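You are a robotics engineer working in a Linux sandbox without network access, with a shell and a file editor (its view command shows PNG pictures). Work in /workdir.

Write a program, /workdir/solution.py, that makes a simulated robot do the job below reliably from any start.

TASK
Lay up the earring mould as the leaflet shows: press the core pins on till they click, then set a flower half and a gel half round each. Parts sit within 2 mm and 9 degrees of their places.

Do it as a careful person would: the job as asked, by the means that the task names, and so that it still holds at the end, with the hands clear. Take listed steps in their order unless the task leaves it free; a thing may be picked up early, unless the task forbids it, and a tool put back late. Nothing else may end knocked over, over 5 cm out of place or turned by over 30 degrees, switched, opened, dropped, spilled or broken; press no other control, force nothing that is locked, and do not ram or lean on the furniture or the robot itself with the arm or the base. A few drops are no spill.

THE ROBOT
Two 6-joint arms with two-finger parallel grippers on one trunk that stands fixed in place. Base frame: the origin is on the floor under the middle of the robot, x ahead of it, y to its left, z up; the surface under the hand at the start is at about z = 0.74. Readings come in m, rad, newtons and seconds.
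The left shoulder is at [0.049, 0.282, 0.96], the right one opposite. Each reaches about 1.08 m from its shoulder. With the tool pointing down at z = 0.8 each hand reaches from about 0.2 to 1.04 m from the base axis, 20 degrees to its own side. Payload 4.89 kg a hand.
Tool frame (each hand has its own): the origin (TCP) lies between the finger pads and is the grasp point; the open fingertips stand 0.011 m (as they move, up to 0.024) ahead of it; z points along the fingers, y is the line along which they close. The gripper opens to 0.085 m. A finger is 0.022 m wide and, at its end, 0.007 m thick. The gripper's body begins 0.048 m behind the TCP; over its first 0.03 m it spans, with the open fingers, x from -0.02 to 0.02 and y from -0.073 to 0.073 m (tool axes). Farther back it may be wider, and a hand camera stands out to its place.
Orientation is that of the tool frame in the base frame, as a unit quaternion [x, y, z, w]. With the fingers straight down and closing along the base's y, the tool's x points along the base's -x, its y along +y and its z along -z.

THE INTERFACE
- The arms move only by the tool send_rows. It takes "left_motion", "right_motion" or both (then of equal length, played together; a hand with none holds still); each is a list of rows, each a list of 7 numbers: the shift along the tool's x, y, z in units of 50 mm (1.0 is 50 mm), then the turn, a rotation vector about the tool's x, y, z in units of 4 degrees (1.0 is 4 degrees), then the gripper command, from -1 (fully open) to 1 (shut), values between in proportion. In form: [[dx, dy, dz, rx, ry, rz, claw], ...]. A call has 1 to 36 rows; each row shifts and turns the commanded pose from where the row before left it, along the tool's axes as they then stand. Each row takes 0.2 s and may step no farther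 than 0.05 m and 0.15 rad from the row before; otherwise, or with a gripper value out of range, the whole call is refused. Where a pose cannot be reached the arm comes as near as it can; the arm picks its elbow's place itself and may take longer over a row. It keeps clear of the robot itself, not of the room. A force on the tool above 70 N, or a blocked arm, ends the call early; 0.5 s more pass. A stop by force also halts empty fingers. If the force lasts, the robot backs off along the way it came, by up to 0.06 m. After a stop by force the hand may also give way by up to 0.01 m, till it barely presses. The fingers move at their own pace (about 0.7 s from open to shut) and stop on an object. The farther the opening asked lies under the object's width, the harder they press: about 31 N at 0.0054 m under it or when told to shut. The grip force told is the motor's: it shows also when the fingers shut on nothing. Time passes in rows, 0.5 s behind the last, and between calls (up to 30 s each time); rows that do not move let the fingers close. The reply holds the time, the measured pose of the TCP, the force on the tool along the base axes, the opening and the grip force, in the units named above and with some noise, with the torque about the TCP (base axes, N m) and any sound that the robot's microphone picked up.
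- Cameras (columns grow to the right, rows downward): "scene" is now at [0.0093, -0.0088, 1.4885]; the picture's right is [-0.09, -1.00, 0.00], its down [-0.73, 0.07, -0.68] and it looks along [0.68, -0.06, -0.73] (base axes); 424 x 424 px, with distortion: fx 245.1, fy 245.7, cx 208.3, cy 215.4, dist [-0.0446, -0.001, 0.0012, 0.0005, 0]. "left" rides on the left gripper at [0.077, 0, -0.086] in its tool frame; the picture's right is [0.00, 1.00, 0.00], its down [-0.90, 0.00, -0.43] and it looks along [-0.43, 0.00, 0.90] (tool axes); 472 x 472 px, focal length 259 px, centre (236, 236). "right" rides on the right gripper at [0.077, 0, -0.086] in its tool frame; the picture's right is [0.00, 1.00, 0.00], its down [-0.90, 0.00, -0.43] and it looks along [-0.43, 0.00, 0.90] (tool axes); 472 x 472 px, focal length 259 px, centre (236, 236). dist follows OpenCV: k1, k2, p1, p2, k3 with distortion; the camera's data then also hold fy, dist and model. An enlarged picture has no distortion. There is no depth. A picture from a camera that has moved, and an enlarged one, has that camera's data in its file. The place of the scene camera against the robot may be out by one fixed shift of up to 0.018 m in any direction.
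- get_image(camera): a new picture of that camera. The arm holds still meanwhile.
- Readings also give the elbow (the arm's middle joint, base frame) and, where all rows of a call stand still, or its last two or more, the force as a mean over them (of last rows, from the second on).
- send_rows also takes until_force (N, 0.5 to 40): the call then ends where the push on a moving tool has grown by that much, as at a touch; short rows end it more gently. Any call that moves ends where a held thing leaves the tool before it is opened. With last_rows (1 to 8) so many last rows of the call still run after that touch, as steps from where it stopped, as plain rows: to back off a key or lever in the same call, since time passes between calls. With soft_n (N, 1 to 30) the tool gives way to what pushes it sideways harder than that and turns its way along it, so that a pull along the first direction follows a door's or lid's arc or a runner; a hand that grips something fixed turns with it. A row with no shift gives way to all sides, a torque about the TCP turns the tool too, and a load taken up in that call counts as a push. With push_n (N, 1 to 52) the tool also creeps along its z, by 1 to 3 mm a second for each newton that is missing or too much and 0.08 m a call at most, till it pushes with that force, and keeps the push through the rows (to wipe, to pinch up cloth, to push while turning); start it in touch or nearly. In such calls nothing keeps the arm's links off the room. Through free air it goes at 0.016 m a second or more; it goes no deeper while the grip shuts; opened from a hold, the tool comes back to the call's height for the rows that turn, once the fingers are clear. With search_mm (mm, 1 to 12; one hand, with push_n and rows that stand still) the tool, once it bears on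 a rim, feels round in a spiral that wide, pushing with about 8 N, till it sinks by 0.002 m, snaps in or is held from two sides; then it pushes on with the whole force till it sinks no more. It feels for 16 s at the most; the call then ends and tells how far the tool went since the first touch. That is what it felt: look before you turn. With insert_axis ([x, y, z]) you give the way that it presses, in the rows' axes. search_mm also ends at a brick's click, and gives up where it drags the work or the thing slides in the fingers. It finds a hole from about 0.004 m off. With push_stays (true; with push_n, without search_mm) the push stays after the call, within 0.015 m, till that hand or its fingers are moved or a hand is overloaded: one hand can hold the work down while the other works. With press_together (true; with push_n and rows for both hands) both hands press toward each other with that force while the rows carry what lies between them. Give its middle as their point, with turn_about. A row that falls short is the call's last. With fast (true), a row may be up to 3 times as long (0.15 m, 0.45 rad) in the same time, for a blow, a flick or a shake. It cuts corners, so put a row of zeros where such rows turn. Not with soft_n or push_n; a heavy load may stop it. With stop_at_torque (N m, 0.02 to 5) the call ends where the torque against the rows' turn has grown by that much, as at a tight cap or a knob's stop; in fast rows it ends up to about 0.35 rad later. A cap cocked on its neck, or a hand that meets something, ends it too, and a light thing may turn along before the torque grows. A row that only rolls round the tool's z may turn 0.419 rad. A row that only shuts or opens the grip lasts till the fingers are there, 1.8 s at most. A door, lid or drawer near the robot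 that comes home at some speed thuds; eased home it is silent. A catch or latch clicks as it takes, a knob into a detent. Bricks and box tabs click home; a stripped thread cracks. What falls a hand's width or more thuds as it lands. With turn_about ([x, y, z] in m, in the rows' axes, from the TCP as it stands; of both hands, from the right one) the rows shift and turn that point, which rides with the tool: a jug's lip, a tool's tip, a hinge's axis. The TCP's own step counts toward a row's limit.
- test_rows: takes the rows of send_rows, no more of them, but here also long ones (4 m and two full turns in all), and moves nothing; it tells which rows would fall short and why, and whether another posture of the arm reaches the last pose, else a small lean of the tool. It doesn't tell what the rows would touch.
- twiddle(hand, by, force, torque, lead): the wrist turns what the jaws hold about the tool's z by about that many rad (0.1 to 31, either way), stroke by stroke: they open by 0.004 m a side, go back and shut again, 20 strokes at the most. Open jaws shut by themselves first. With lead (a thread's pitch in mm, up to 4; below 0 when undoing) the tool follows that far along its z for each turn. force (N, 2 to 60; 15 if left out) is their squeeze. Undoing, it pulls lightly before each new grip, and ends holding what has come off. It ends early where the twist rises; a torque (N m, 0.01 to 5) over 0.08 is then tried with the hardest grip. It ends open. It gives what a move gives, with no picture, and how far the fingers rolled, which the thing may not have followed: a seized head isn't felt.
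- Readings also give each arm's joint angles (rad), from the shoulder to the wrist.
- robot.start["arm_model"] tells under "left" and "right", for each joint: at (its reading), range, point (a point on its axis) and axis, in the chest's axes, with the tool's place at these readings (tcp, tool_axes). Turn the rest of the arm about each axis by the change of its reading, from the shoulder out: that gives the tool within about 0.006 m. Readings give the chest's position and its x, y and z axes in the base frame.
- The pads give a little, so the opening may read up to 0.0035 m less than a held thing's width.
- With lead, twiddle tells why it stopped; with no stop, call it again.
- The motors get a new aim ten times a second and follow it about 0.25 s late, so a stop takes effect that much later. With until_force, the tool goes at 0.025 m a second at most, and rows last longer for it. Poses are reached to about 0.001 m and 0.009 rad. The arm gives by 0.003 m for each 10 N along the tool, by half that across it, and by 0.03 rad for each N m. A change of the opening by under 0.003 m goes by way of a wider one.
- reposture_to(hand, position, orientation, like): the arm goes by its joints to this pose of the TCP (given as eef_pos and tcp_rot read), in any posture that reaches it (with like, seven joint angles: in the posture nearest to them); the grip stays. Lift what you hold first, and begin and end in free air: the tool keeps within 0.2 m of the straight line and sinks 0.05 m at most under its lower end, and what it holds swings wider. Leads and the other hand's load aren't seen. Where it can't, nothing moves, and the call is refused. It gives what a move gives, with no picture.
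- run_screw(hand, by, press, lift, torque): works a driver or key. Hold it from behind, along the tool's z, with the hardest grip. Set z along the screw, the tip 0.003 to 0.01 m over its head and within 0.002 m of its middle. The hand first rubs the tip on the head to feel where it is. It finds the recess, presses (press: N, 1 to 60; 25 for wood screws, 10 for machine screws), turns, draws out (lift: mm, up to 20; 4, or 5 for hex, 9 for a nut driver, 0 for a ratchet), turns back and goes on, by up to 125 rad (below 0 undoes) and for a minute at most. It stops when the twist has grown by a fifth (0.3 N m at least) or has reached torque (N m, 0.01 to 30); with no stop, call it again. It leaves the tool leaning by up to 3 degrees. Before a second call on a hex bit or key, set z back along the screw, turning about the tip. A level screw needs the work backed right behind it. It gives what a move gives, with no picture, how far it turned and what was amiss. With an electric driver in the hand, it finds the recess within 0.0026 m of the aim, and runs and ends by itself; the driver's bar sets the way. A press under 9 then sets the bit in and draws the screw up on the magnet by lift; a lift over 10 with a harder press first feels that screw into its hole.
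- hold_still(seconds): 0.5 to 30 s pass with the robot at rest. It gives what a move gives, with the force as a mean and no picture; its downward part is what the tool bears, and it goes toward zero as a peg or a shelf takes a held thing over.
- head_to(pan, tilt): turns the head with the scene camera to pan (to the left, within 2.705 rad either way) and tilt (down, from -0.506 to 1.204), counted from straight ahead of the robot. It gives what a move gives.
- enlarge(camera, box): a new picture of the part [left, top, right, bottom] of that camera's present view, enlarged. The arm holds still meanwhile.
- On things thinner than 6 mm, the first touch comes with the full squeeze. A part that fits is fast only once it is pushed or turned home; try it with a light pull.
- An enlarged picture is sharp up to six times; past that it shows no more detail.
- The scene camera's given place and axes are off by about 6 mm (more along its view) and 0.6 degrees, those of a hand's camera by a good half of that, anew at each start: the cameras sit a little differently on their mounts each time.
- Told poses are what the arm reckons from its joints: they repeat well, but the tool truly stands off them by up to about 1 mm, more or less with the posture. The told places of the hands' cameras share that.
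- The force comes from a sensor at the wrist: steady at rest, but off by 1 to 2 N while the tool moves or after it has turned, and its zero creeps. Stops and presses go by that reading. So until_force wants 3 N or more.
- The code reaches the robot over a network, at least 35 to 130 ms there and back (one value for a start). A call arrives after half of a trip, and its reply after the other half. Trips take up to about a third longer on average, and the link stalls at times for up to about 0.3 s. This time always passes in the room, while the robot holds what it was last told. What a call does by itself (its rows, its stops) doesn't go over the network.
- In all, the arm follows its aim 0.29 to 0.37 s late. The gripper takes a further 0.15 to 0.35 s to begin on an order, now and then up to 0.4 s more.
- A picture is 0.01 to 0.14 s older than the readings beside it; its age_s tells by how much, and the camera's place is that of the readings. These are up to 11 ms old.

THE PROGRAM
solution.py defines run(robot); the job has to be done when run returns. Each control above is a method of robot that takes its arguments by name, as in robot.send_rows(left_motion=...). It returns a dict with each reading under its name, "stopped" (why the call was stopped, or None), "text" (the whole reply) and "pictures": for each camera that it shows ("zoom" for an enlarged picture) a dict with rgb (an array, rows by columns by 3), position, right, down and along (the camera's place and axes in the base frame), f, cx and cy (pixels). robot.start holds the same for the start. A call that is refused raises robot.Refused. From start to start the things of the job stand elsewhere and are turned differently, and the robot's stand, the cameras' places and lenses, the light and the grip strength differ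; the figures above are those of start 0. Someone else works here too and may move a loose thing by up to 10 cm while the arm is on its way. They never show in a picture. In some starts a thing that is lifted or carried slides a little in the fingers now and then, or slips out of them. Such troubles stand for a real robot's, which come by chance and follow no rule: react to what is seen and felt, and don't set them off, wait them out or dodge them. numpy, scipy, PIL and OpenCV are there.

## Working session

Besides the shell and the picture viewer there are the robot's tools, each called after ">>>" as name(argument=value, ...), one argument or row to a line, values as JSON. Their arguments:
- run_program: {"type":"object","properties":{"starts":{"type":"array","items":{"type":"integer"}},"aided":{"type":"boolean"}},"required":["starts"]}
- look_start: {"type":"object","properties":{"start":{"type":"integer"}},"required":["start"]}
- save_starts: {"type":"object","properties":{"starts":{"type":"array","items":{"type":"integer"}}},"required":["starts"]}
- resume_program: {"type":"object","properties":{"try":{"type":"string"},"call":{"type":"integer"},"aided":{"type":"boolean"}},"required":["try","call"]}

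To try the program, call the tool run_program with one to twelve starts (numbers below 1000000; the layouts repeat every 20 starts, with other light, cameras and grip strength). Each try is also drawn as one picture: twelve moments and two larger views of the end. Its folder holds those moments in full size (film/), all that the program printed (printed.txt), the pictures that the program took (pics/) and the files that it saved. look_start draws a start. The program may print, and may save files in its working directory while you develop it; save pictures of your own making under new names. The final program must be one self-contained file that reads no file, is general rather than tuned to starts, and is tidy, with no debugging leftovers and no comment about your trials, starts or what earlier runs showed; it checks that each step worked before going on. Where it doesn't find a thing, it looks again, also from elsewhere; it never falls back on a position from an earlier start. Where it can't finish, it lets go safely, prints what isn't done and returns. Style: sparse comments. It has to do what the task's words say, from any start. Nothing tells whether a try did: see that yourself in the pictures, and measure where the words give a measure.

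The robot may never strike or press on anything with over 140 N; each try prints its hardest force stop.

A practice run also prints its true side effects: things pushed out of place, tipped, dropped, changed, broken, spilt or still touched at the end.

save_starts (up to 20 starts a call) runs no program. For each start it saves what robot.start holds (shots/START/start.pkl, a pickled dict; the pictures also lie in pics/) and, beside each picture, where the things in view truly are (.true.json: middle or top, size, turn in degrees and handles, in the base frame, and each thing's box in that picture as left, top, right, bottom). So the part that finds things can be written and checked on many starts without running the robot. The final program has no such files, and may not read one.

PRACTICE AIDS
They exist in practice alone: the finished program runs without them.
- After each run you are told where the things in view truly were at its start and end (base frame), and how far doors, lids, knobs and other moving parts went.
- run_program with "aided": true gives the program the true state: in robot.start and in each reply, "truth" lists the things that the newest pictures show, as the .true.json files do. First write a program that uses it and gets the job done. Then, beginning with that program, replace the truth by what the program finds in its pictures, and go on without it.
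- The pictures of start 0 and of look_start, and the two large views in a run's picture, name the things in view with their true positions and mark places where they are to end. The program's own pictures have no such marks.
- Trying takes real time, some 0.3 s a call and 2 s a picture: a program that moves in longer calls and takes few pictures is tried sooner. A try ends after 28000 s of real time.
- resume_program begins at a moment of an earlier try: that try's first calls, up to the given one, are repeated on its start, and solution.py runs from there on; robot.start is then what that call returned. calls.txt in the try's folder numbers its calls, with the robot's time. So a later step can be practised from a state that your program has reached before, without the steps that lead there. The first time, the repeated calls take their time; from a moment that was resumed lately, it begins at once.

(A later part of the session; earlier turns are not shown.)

View /workdir/m.png

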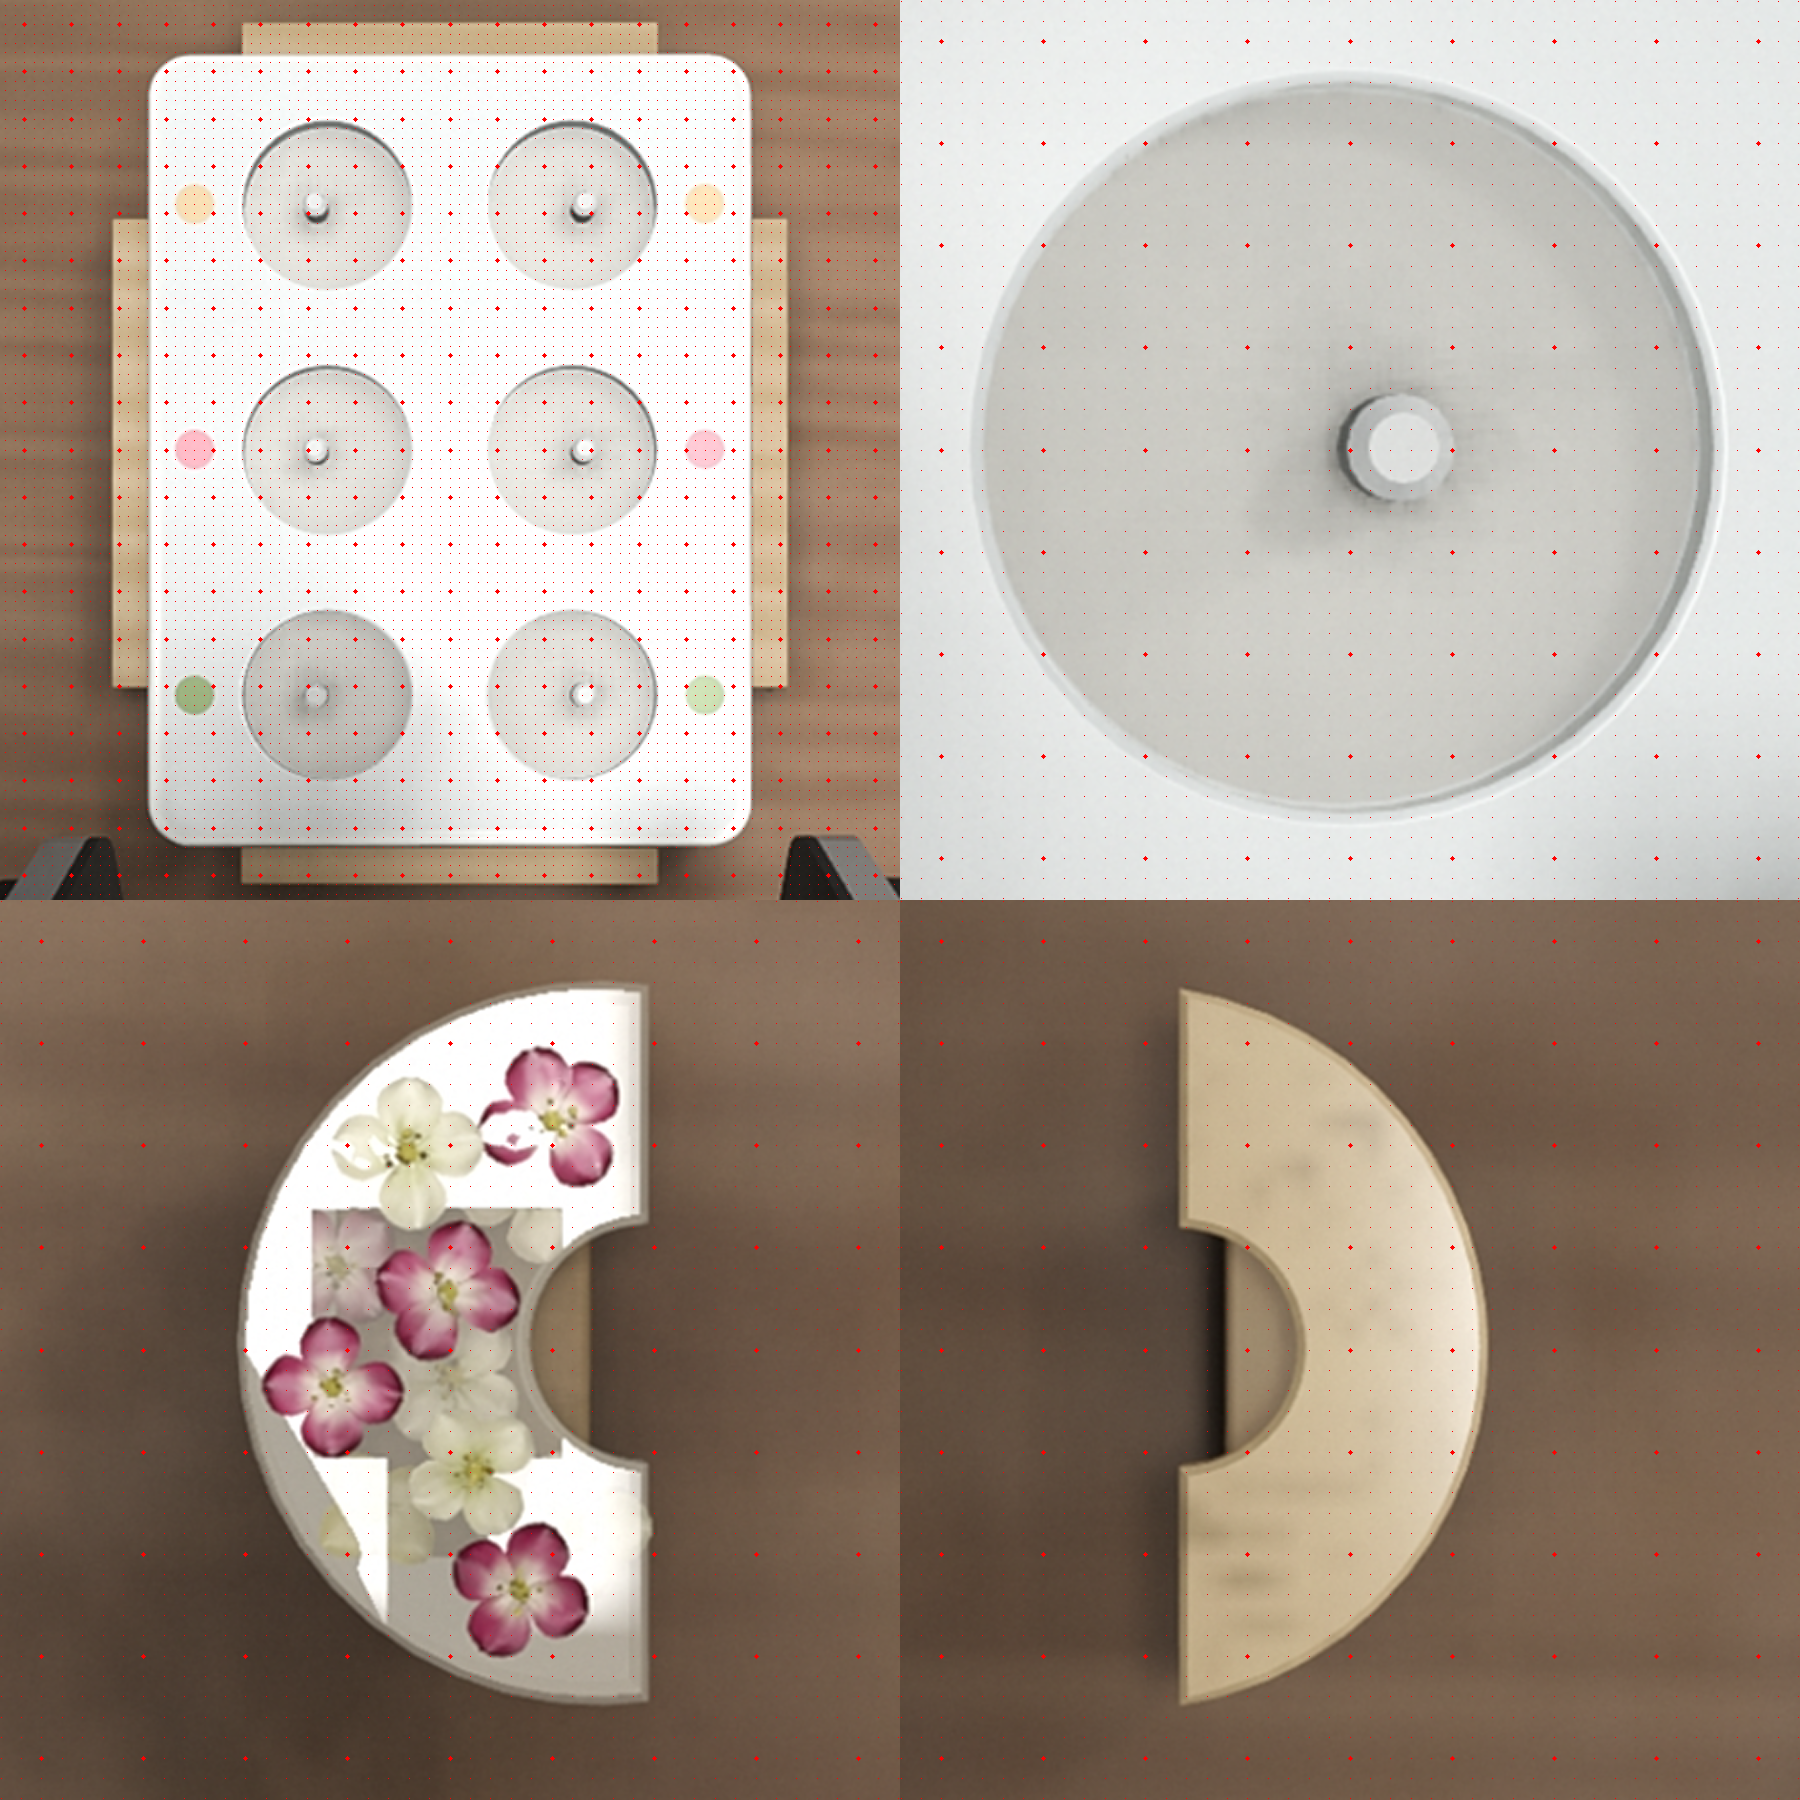

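```bash
cd /workdir; mkdir -p src; cat > src/a_base.py <<'E'
import numpy as np, cv2, pickle
from scipy.optimize import least_squares
from scipy.spatial.transform import Rotation as Rot
MM = 0.001
UP = np.array([0.0, 0.0, 1.0])
def turn(axis, deg):
    return Rot.from_euler(axis, deg, degrees=True).as_matrix()
def down(yaw, pitch=0.0):
    return turn("z", yaw) @ turn("y", 180 + pitch)
LENS_AT = np.array([0.077, 0.0, -0.086])
LENS_AXES = np.array([[0, -0.902, -0.431], [1, 0, 0], [0, -0.431, 0.902]])
LOG=[]
class View:
    def __init__(self, pic, mount=np.zeros(6)):
        self.pic, self.rgb, self.f = pic, np.ascontiguousarray(pic["rgb"]), pic["f"]
        axes = Rot.from_matrix(np.array([pic["right"], pic["down"], pic["along"]]).T).as_matrix()
        self.pos = pic["position"] + axes @ mount[:3]
        self.axes = axes @ Rot.from_rotvec(mount[3:6]).as_matrix()
        self.centre = np.array([pic["cx"], pic["cy"]]) - 0.5
    def project(self, points):
        q = (points - self.pos) @ self.axes
        return self.centre + self.f * q[..., :2] / q[..., 2:]
    def rect(s,C,half,res):
        a=np.arange(-half,half+res/2,res);X,Y=np.meshgrid(a,a,indexing='ij')
        u=s.project(np.asarray(C)+np.stack([X,Y,0*X],-1)).astype(np.float32)
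        return cv2.remap(s.rgb,u[...,0],u[...,1],cv2.INTER_CUBIC),X,Y
def dot(v,C):
    C=np.array(C,float)
    for half in(.008,.006,.006,.006):
        im,X,Y=v.rect(C,half,.0002);im=im.astype(float)
        ch=im-im.mean(2,keepdims=True);r=np.hypot(X,Y)
        ch-=np.median(ch[(r>half*.85)&(r<half)],0);s=np.linalg.norm(ch,axis=2)*(r<half)
        m=(s>np.percentile(s,90)*.5).astype(np.uint8)
        n,l,st,ce=cv2.connectedComponentsWithStats(m);k=1+np.argmax(st[1:,4]);m=l==k
        C=C+[X[m].mean(),Y[m].mean(),0]
    return v.project(C)
class Arm:
    def __init__(self, robot, side):
        self.robot, self.side, self.mount = robot, side, np.zeros(6)
        self.read(robot.start)
        self.aim, self.aim_rot, self.gap = self.pos, self.rot, min(self.width, 0.085)
    def read(self, reply):
        self.reply = reply
        self.pos = np.array(reply[self.side + "_eef_pos"])
        self.rot = Rot.from_quat(reply[self.side + "_tcp_rot"]).as_matrix()
        self.width = reply[self.side + "_gripper_width"]
        self.force = np.array(reply[self.side + "_ft_force"])
    def go(self, *legs, gap=None, step=0.045, rest=0, **options):
        if gap is not None: self.gap = gap
        claw = float(np.clip(1 - 2 * self.gap / 0.085, -1, 1))
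        rows=[]
        for pos, rot in legs:
            shift = pos - self.aim
            spin = Rot.from_matrix(self.aim_rot.T @ rot).as_rotvec()
            n = max(1, int(np.ceil(max(np.linalg.norm(shift) / step, np.linalg.norm(spin) / 0.145))))
            for i in range(n):
                axes = self.aim_rot @ Rot.from_rotvec(spin * i / n).as_matrix()
                rows.append([*map(float, axes.T @ shift / n / 0.05), *map(float, np.degrees(spin) / n / 4), claw])
            self.aim, self.aim_rot = np.array(pos, float), rot
        rows += [[0.0] * 6 + [claw]] * rest
        for i in range(0, len(rows), 36):
            self.read(self.robot.send_rows(**{self.side + "_motion": rows[i:i + 36]}, **options))
            if self.reply["stopped"]: break
        r=self.reply
        extra=[l for l in r['text'].split('\n') if not l.startswith(('left','right','chest','head','clock','truth'))]
        P('go t',r['clock'],np.round(self.aim*1000,1),'err',np.round((self.pos-self.aim)*1000,1),np.round(np.degrees(Rot.from_matrix(self.rot@self.aim_rot.T).as_rotvec()),1),'F',self.force,'w',self.width,r[self.side+'_gripper_force'],options,extra)
        if r['stopped'] or 'push_n' in options:
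            self.aim=np.r_[self.aim[:2],self.pos[2]]
        return r["stopped"]
    def look(self, point, span, tag=''):
        q = (point - self.pos - self.rot @ LENS_AT) @ self.rot @ LENS_AXES
        half = min(236.0, 258.6 * span / 2 / q[2])
        u, v = np.clip(236 + 258.6 * q[:2] / q[2], half, 472 - half)
        box = [int(round(c)) for c in (u - half, v - half, u + half, v + half)]
        r=self.robot.enlarge(camera=self.side, box=box)
        pic=r["pictures"]["zoom"]
        LOG.append(dict(tag=tag,pic=pic,truth=r.get('truth'),pos=self.pos,rot=self.rot,mount=self.mount,point=point,width=self.width))
        return View(pic, self.mount)
OUT=open('out.txt','w')
def P(*a): print(*a,file=OUT,flush=True)
np.set_printoptions(suppress=True,linewidth=200)
E
cat > e5.py <<'E'
def run(robot):
    try: main(robot)
    finally: pickle.dump(LOG,open('log.pkl','wb'))
def main(robot):
    T=robot.start['truth'];a=Arm(robot,'right')
    fl=sorted(t['centre'] for t in T if t['name']=='flower half')
    Mt=np.array([fl[-1][0]-.071,fl[-1][1]-.205,.764])
    G=np.array([[i,j,0] for i in(-1,0,1) for j in(-1,1)])*[.052,.054,0]
    vs=[]
    for yaw,pitch in((-90,0),(0,30),(0,-10),(90,0)):
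        R=down(yaw,pitch);A=R@LENS_AXES
        a.go((Mt-.2*(A[:,2]-.25*A[:,1])-R@LENS_AT,R));vs.append(a.look(Mt,.21,'cal'))
    U=np.array([[dot(v,Mt+g) for g in G] for v in vs])
    res=lambda x:(np.array([View(v.pic,x).project(x[6:9]+G@turn('z',x[9]*57.3).T) for v in vs])-U)
    r=least_squares(lambda x:res(x).ravel(),np.r_[np.zeros(6),Mt,0],loss='soft_l1',f_scale=.5,x_scale=1e-3)
    P(np.round(r.x*1000,2),np.round(res(r.x).mean(1),2).tolist(),np.round(res(r.x).std(1),2).tolist())
    a.mount=r.x[:6];M=r.x[6:9];off=M-Mt
    LOG.append(dict(tag='M',M=M))
    R=down(90)
    a.go((M+[.026,0,.030],R),gap=.034);a.go((M+[.026,0,.018],R),step=.002,until_force=4)
    P('tip',a.pos[2]-M[2]);zt=a.pos[2]
    a.go((M+[.026,0,.07],R))
    stud=M+[0,.0285,-.003]
    pins=[np.array(t['centre']) for t in T if t['name']=='core pin' and t['tilt']==0 and t['centre'][2]>.76]
    pin=min(pins,key=lambda p:np.linalg.norm(p-M+[0,.1,0]))+off
    R=down(0)
    a.go((pin+[0,0,.07],R),gap=.03);a.look(pin,.06,'pin')
    a.go((pin+[0,0,.024],R),step=.02);a.go(gap=0,rest=1);a.look(pin,.04,'pin grip')
    a.go((pin+[0,0,.07],R),(stud+[0,0,.07],R),(stud+[0,0,.035+.010],R))
    a.look(stud+[0,0,.015],.045,'pin held');a.look(M,.22,'wide')
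    a.go((stud+[0,0,.030],R),step=.002,until_force=4)
    a.look(stud+[0,0,.015],.045,'pin touch')
    for i in range(8):
        a.go((a.aim-[0,0,.001],R),rest=2)
        if 'click' in a.reply['text']: break
    a.go((a.pos,R),rest=2)
    a.go((a.pos+[0,0,.001],R),rest=2)
    a.go(gap=.025,rest=1);a.go((stud+[0,0,.08],R));a.look(stud+[0,0,.01],.05,'pin set')
    P([t for t in LOG[-1]['truth'] if np.linalg.norm(t['centre']-stud)<.03])
    for name,src,sg in(('flower',M+[.003,.135,0],1),('gel',M+[.071,-.147,0],-1)):
        R=down(-90*sg);hw=.0101 if sg>0 else .0076
        notch=src+[0,sg*hw,0]; o=np.array([0,-sg*.003,zt-M[2]])
        a.go((notch+o+[0,0,.04],R),gap=.046);a.look(src,.06,name)
        a.go((notch+o+[0,0,-.002],R),step=.02);dz=a.pos[2]-(zt-.002)
        a.go(gap=.031,rest=1);a.look(src,.05,name+' grip')
        top=stud+[0,0,.003]+o
        a.go((notch+o+[0,0,.04],R),(top+[0,0,.04],R),(top+[0,-sg*.003,.006],R),step=.03)
        a.look(stud+[0,-sg*.008,.008],.05,name+' held');a.look(M,.22,'wide')
        if sg>0:
            for t in(.2,.4,.6,.8,1.2,0): a.go((a.aim,R@turn('y',t)))
        a.go((top+[0,0,.004],R));a.look(stud+[0,-sg*.008,.008],.05,name+' held2')
        a.go((top+[0,0,-.002],R),step=.001,until_force=3);a.look(stud+[0,-sg*.008,.005],.05,name+' down')
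        a.go(gap=.042,rest=1);a.go((top+[0,0,.04],R));a.look(stud,.05,name+' set')
        P([t for t in LOG[-1]['truth'] if np.linalg.norm(t['centre']-stud)<.03])
        a.go((top+[0,0,.04]-R@[.077,0,0],R));a.look(stud,.05,name+' above')
    r=robot.test_rows(right_motion=[[0,0,-1,0,0,0,0],[0,-12,0,0,0,0,0],[0,24,0,0,0,0,0]]);r.pop('truth',0);P(r)
    r=robot.test_rows(right_motion=[[0,0,-1,0,0,0,0]]);r.pop('truth',0);P(r)
E
cat src/a_base.py e5.py > solution.py
```

```text
(no output)
```

>>> run_program(
  starts=[0,2,3],
  aided=true,
)

```text
start 0: the program ran to its end; ended at 85 s after 76 calls; force stops 0; side effects: none; picture: runs/009_start0/film.png
truly, at the start (base frame, m): flower half middle [0.495, 0.08, 0.763], turned -90.0 degrees; beige gel half middle [0.563, -0.272, 0.763], turned -90.0 degrees; flower half middle [0.495, 0.01, 0.763], turned -90.0 degrees; beige gel half middle [0.563, -0.342, 0.763], turned -90.0 degrees; flower half middle [0.563, 0.08, 0.763], turned -90.0 degrees; pink gel half middle [0.631, -0.272, 0.763], turned -90.0 degrees; flower half middle [0.563, 0.01, 0.763], turned -90.0 degrees; pink gel half middle [0.631, -0.342, 0.763], turned -90.0 degrees; flower half middle [0.631, 0.08, 0.763], turned -90.0 degrees; green gel half middle [0.495, -0.272, 0.763], turned -90.0 degrees; flower half middle [0.631, 0.01, 0.763], turned -90.0 degrees; green gel half middle [0.495, -0.342, 0.763], turned -90.0 degrees; core pin middle [0.695, -0.08, 0.763], turned 115.0 degrees; core pin middle [0.678, -0.2, 0.763], turned -50.0 degrees; core pin middle [0.6, -0.04, 0.763], turned 101.0 degrees; core pin middle [0.434, -0.165, 0.751], turned -41.0 degrees
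truly, at the end (base frame, m): flower half middle [0.495, 0.08, 0.763], turned -90.0 degrees; flower half middle [0.495, 0.01, 0.763], turned -90.0 degrees; beige gel half middle [0.563, -0.342, 0.763], turned -90.0 degrees; flower half middle [0.563, 0.08, 0.763], turned -90.0 degrees; pink gel half middle [0.56, -0.09, 0.762], turned -90.0 degrees; flower half middle [0.56, -0.107, 0.762], turned -90.0 degrees; flower half middle [0.631, 0.08, 0.763], turned -90.0 degrees; green gel half middle [0.495, -0.272, 0.763], turned -90.0 degrees; flower half middle [0.631, 0.01, 0.763], turned -90.0 degrees; green gel half middle [0.495, -0.342, 0.763], turned -90.0 degrees; core pin middle [0.695, -0.08, 0.763], turned 115.0 degrees; core pin middle [0.561, -0.097, 0.771], turned -52.0 degrees; core pin middle [0.6, -0.04, 0.763], turned 101.0 degrees; core pin middle [0.476, -0.033, 0.763], turned 162.0 degrees; earring mould middle [0.56, -0.126, 0.758], turned -90.0 degrees; earring board middle [0.71, -0.125, 0.75], turned -90.0 degrees

start 2: the program ran to its end; ended at 80 s after 76 calls; force stops 0; side effects: none; picture: runs/009_start2/film.png
truly, at the start (base frame, m): flower half middle [0.545, 0.03, 0.763], turned -90.0 degrees; beige gel half middle [0.613, -0.322, 0.763], turned -90.0 degrees; flower half middle [0.545, -0.04, 0.763], turned -90.0 degrees; beige gel half middle [0.613, -0.392, 0.763], turned -90.0 degrees; flower half middle [0.613, 0.03, 0.763], turned -90.0 degrees; pink gel half middle [0.681, -0.322, 0.763], turned -90.0 degrees; flower half middle [0.613, -0.04, 0.763], turned -90.0 degrees; pink gel half middle [0.681, -0.392, 0.763], turned -90.0 degrees; flower half middle [0.681, 0.03, 0.763], turned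 -90.0 degrees; green gel half middle [0.545, -0.322, 0.763], turned -90.0 degrees; flower half middle [0.681, -0.04, 0.763], turned -90.0 degrees; green gel half middle [0.545, -0.392, 0.763], turned -90.0 degrees; core pin middle [0.7, 0.213, 0.751], turned -67.0 degrees; core pin middle [0.734, -0.39, 0.763], turned -137.0 degrees; core pin middle [0.652, 0.191, 0.751], turned -91.0 degrees; core pin middle [0.515, -0.469, 0.763], turned 15.0 degrees
truly, at the end (base frame, m): flower half middle [0.545, 0.03, 0.763], turned -90.0 degrees; flower half middle [0.545, -0.04, 0.763], turned -90.0 degrees; flower half middle [0.613, 0.03, 0.763], turned -90.0 degrees; pink gel half middle [0.61, -0.138, 0.762], turned -90.0 degrees; flower half middle [0.61, -0.157, 0.762], turned -90.0 degrees; flower half middle [0.681, 0.03, 0.763], turned -90.0 degrees; flower half middle [0.681, -0.04, 0.763], turned -90.0 degrees; core pin middle [0.7, 0.213, 0.751], turned -67.0 degrees; core pin middle [0.61, -0.146, 0.771], turned -137.0 degrees; core pin middle [0.652, 0.191, 0.751], turned -91.0 degrees; core pin middle [0.619, 0.116, 0.763], turned -139.0 degrees; earring mould middle [0.61, -0.175, 0.758], turned -90.0 degrees; earring board middle [0.76, -0.175, 0.75], turned -90.0 degrees; green t-shirt middle [0.659, 0.341, 0.775], its own corners (two of the hem, then the upper outer ends) [[0.579, 0.346, 0.742], [0.656, 0.364, 0.742], [0.677, 0.241, 0.741], [0.599, 0.413, 0.743]], the middle of its top edge [0.752, 0.288, 0.742], 18% lying open; cream middle [0.587, 0.53, 0.757], turned -90.0 degrees; earring leaflet middle [0.924, -0.175, 0.885], turned -90.0 degrees

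start 3: the program ran to its end; ended at 83 s after 76 calls; force stops 0; side effects: none; picture: runs/009_start3/film.png
truly, at the start (base frame, m): flower half middle [0.545, 0.08, 0.763], turned -90.0 degrees; beige gel half middle [0.613, -0.272, 0.763], turned -90.0 degrees; flower half middle [0.545, 0.01, 0.763], turned -90.0 degrees; beige gel half middle [0.613, -0.342, 0.763], turned -90.0 degrees; flower half middle [0.613, 0.08, 0.763], turned -90.0 degrees; pink gel half middle [0.681, -0.272, 0.763], turned -90.0 degrees; flower half middle [0.613, 0.01, 0.763], turned -90.0 degrees; pink gel half middle [0.681, -0.342, 0.763], turned -90.0 degrees; flower half middle [0.681, 0.08, 0.763], turned -90.0 degrees; green gel half middle [0.545, -0.272, 0.763], turned -90.0 degrees; flower half middle [0.681, 0.01, 0.763], turned -90.0 degrees; green gel half middle [0.545, -0.342, 0.763], turned -90.0 degrees; core pin middle [0.486, 0.113, 0.751], turned 147.0 degrees; core pin middle [0.769, -0.254, 0.763], turned -153.0 degrees; core pin middle [0.761, -0.127, 0.763], turned -72.0 degrees; core pin middle [0.519, -0.315, 0.763], turned 137.0 degrees
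truly, at the end (base frame, m): flower half middle [0.545, 0.08, 0.763], turned -90.0 degrees; flower half middle [0.545, 0.01, 0.763], turned -90.0 degrees; flower half middle [0.613, 0.08, 0.763], turned -90.0 degrees; pink gel half middle [0.61, -0.089, 0.762], turned -91.0 degrees; flower half middle [0.61, -0.107, 0.762], turned -90.0 degrees; flower half middle [0.681, 0.08, 0.763], turned -90.0 degrees; flower half middle [0.681, 0.01, 0.763], turned -90.0 degrees; core pin middle [0.486, 0.113, 0.751], turned 147.0 degrees; core pin middle [0.611, -0.097, 0.771], turned 138.0 degrees; core pin middle [0.482, 0.046, 0.751], turned -160.0 degrees; earring mould middle [0.61, -0.125, 0.758], turned -90.0 degrees; earring board middle [0.76, -0.125, 0.75], turned -90.0 degrees; green t-shirt middle [0.659, 0.391, 0.775], its own corners (two of the hem, then the upper outer ends) [[0.579, 0.396, 0.742], [0.656, 0.414, 0.742], [0.677, 0.291, 0.741], [0.599, 0.463, 0.743]], the middle of its top edge [0.752, 0.338, 0.742], 18% lying open; earring leaflet middle [0.924, -0.125, 0.885], turned -90.0 degrees; cream middle [0.587, 0.58, 0.757], turned -90.0 degrees; tray middle [0.705, 0.633, 0.751], turned -90.0 degrees
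```

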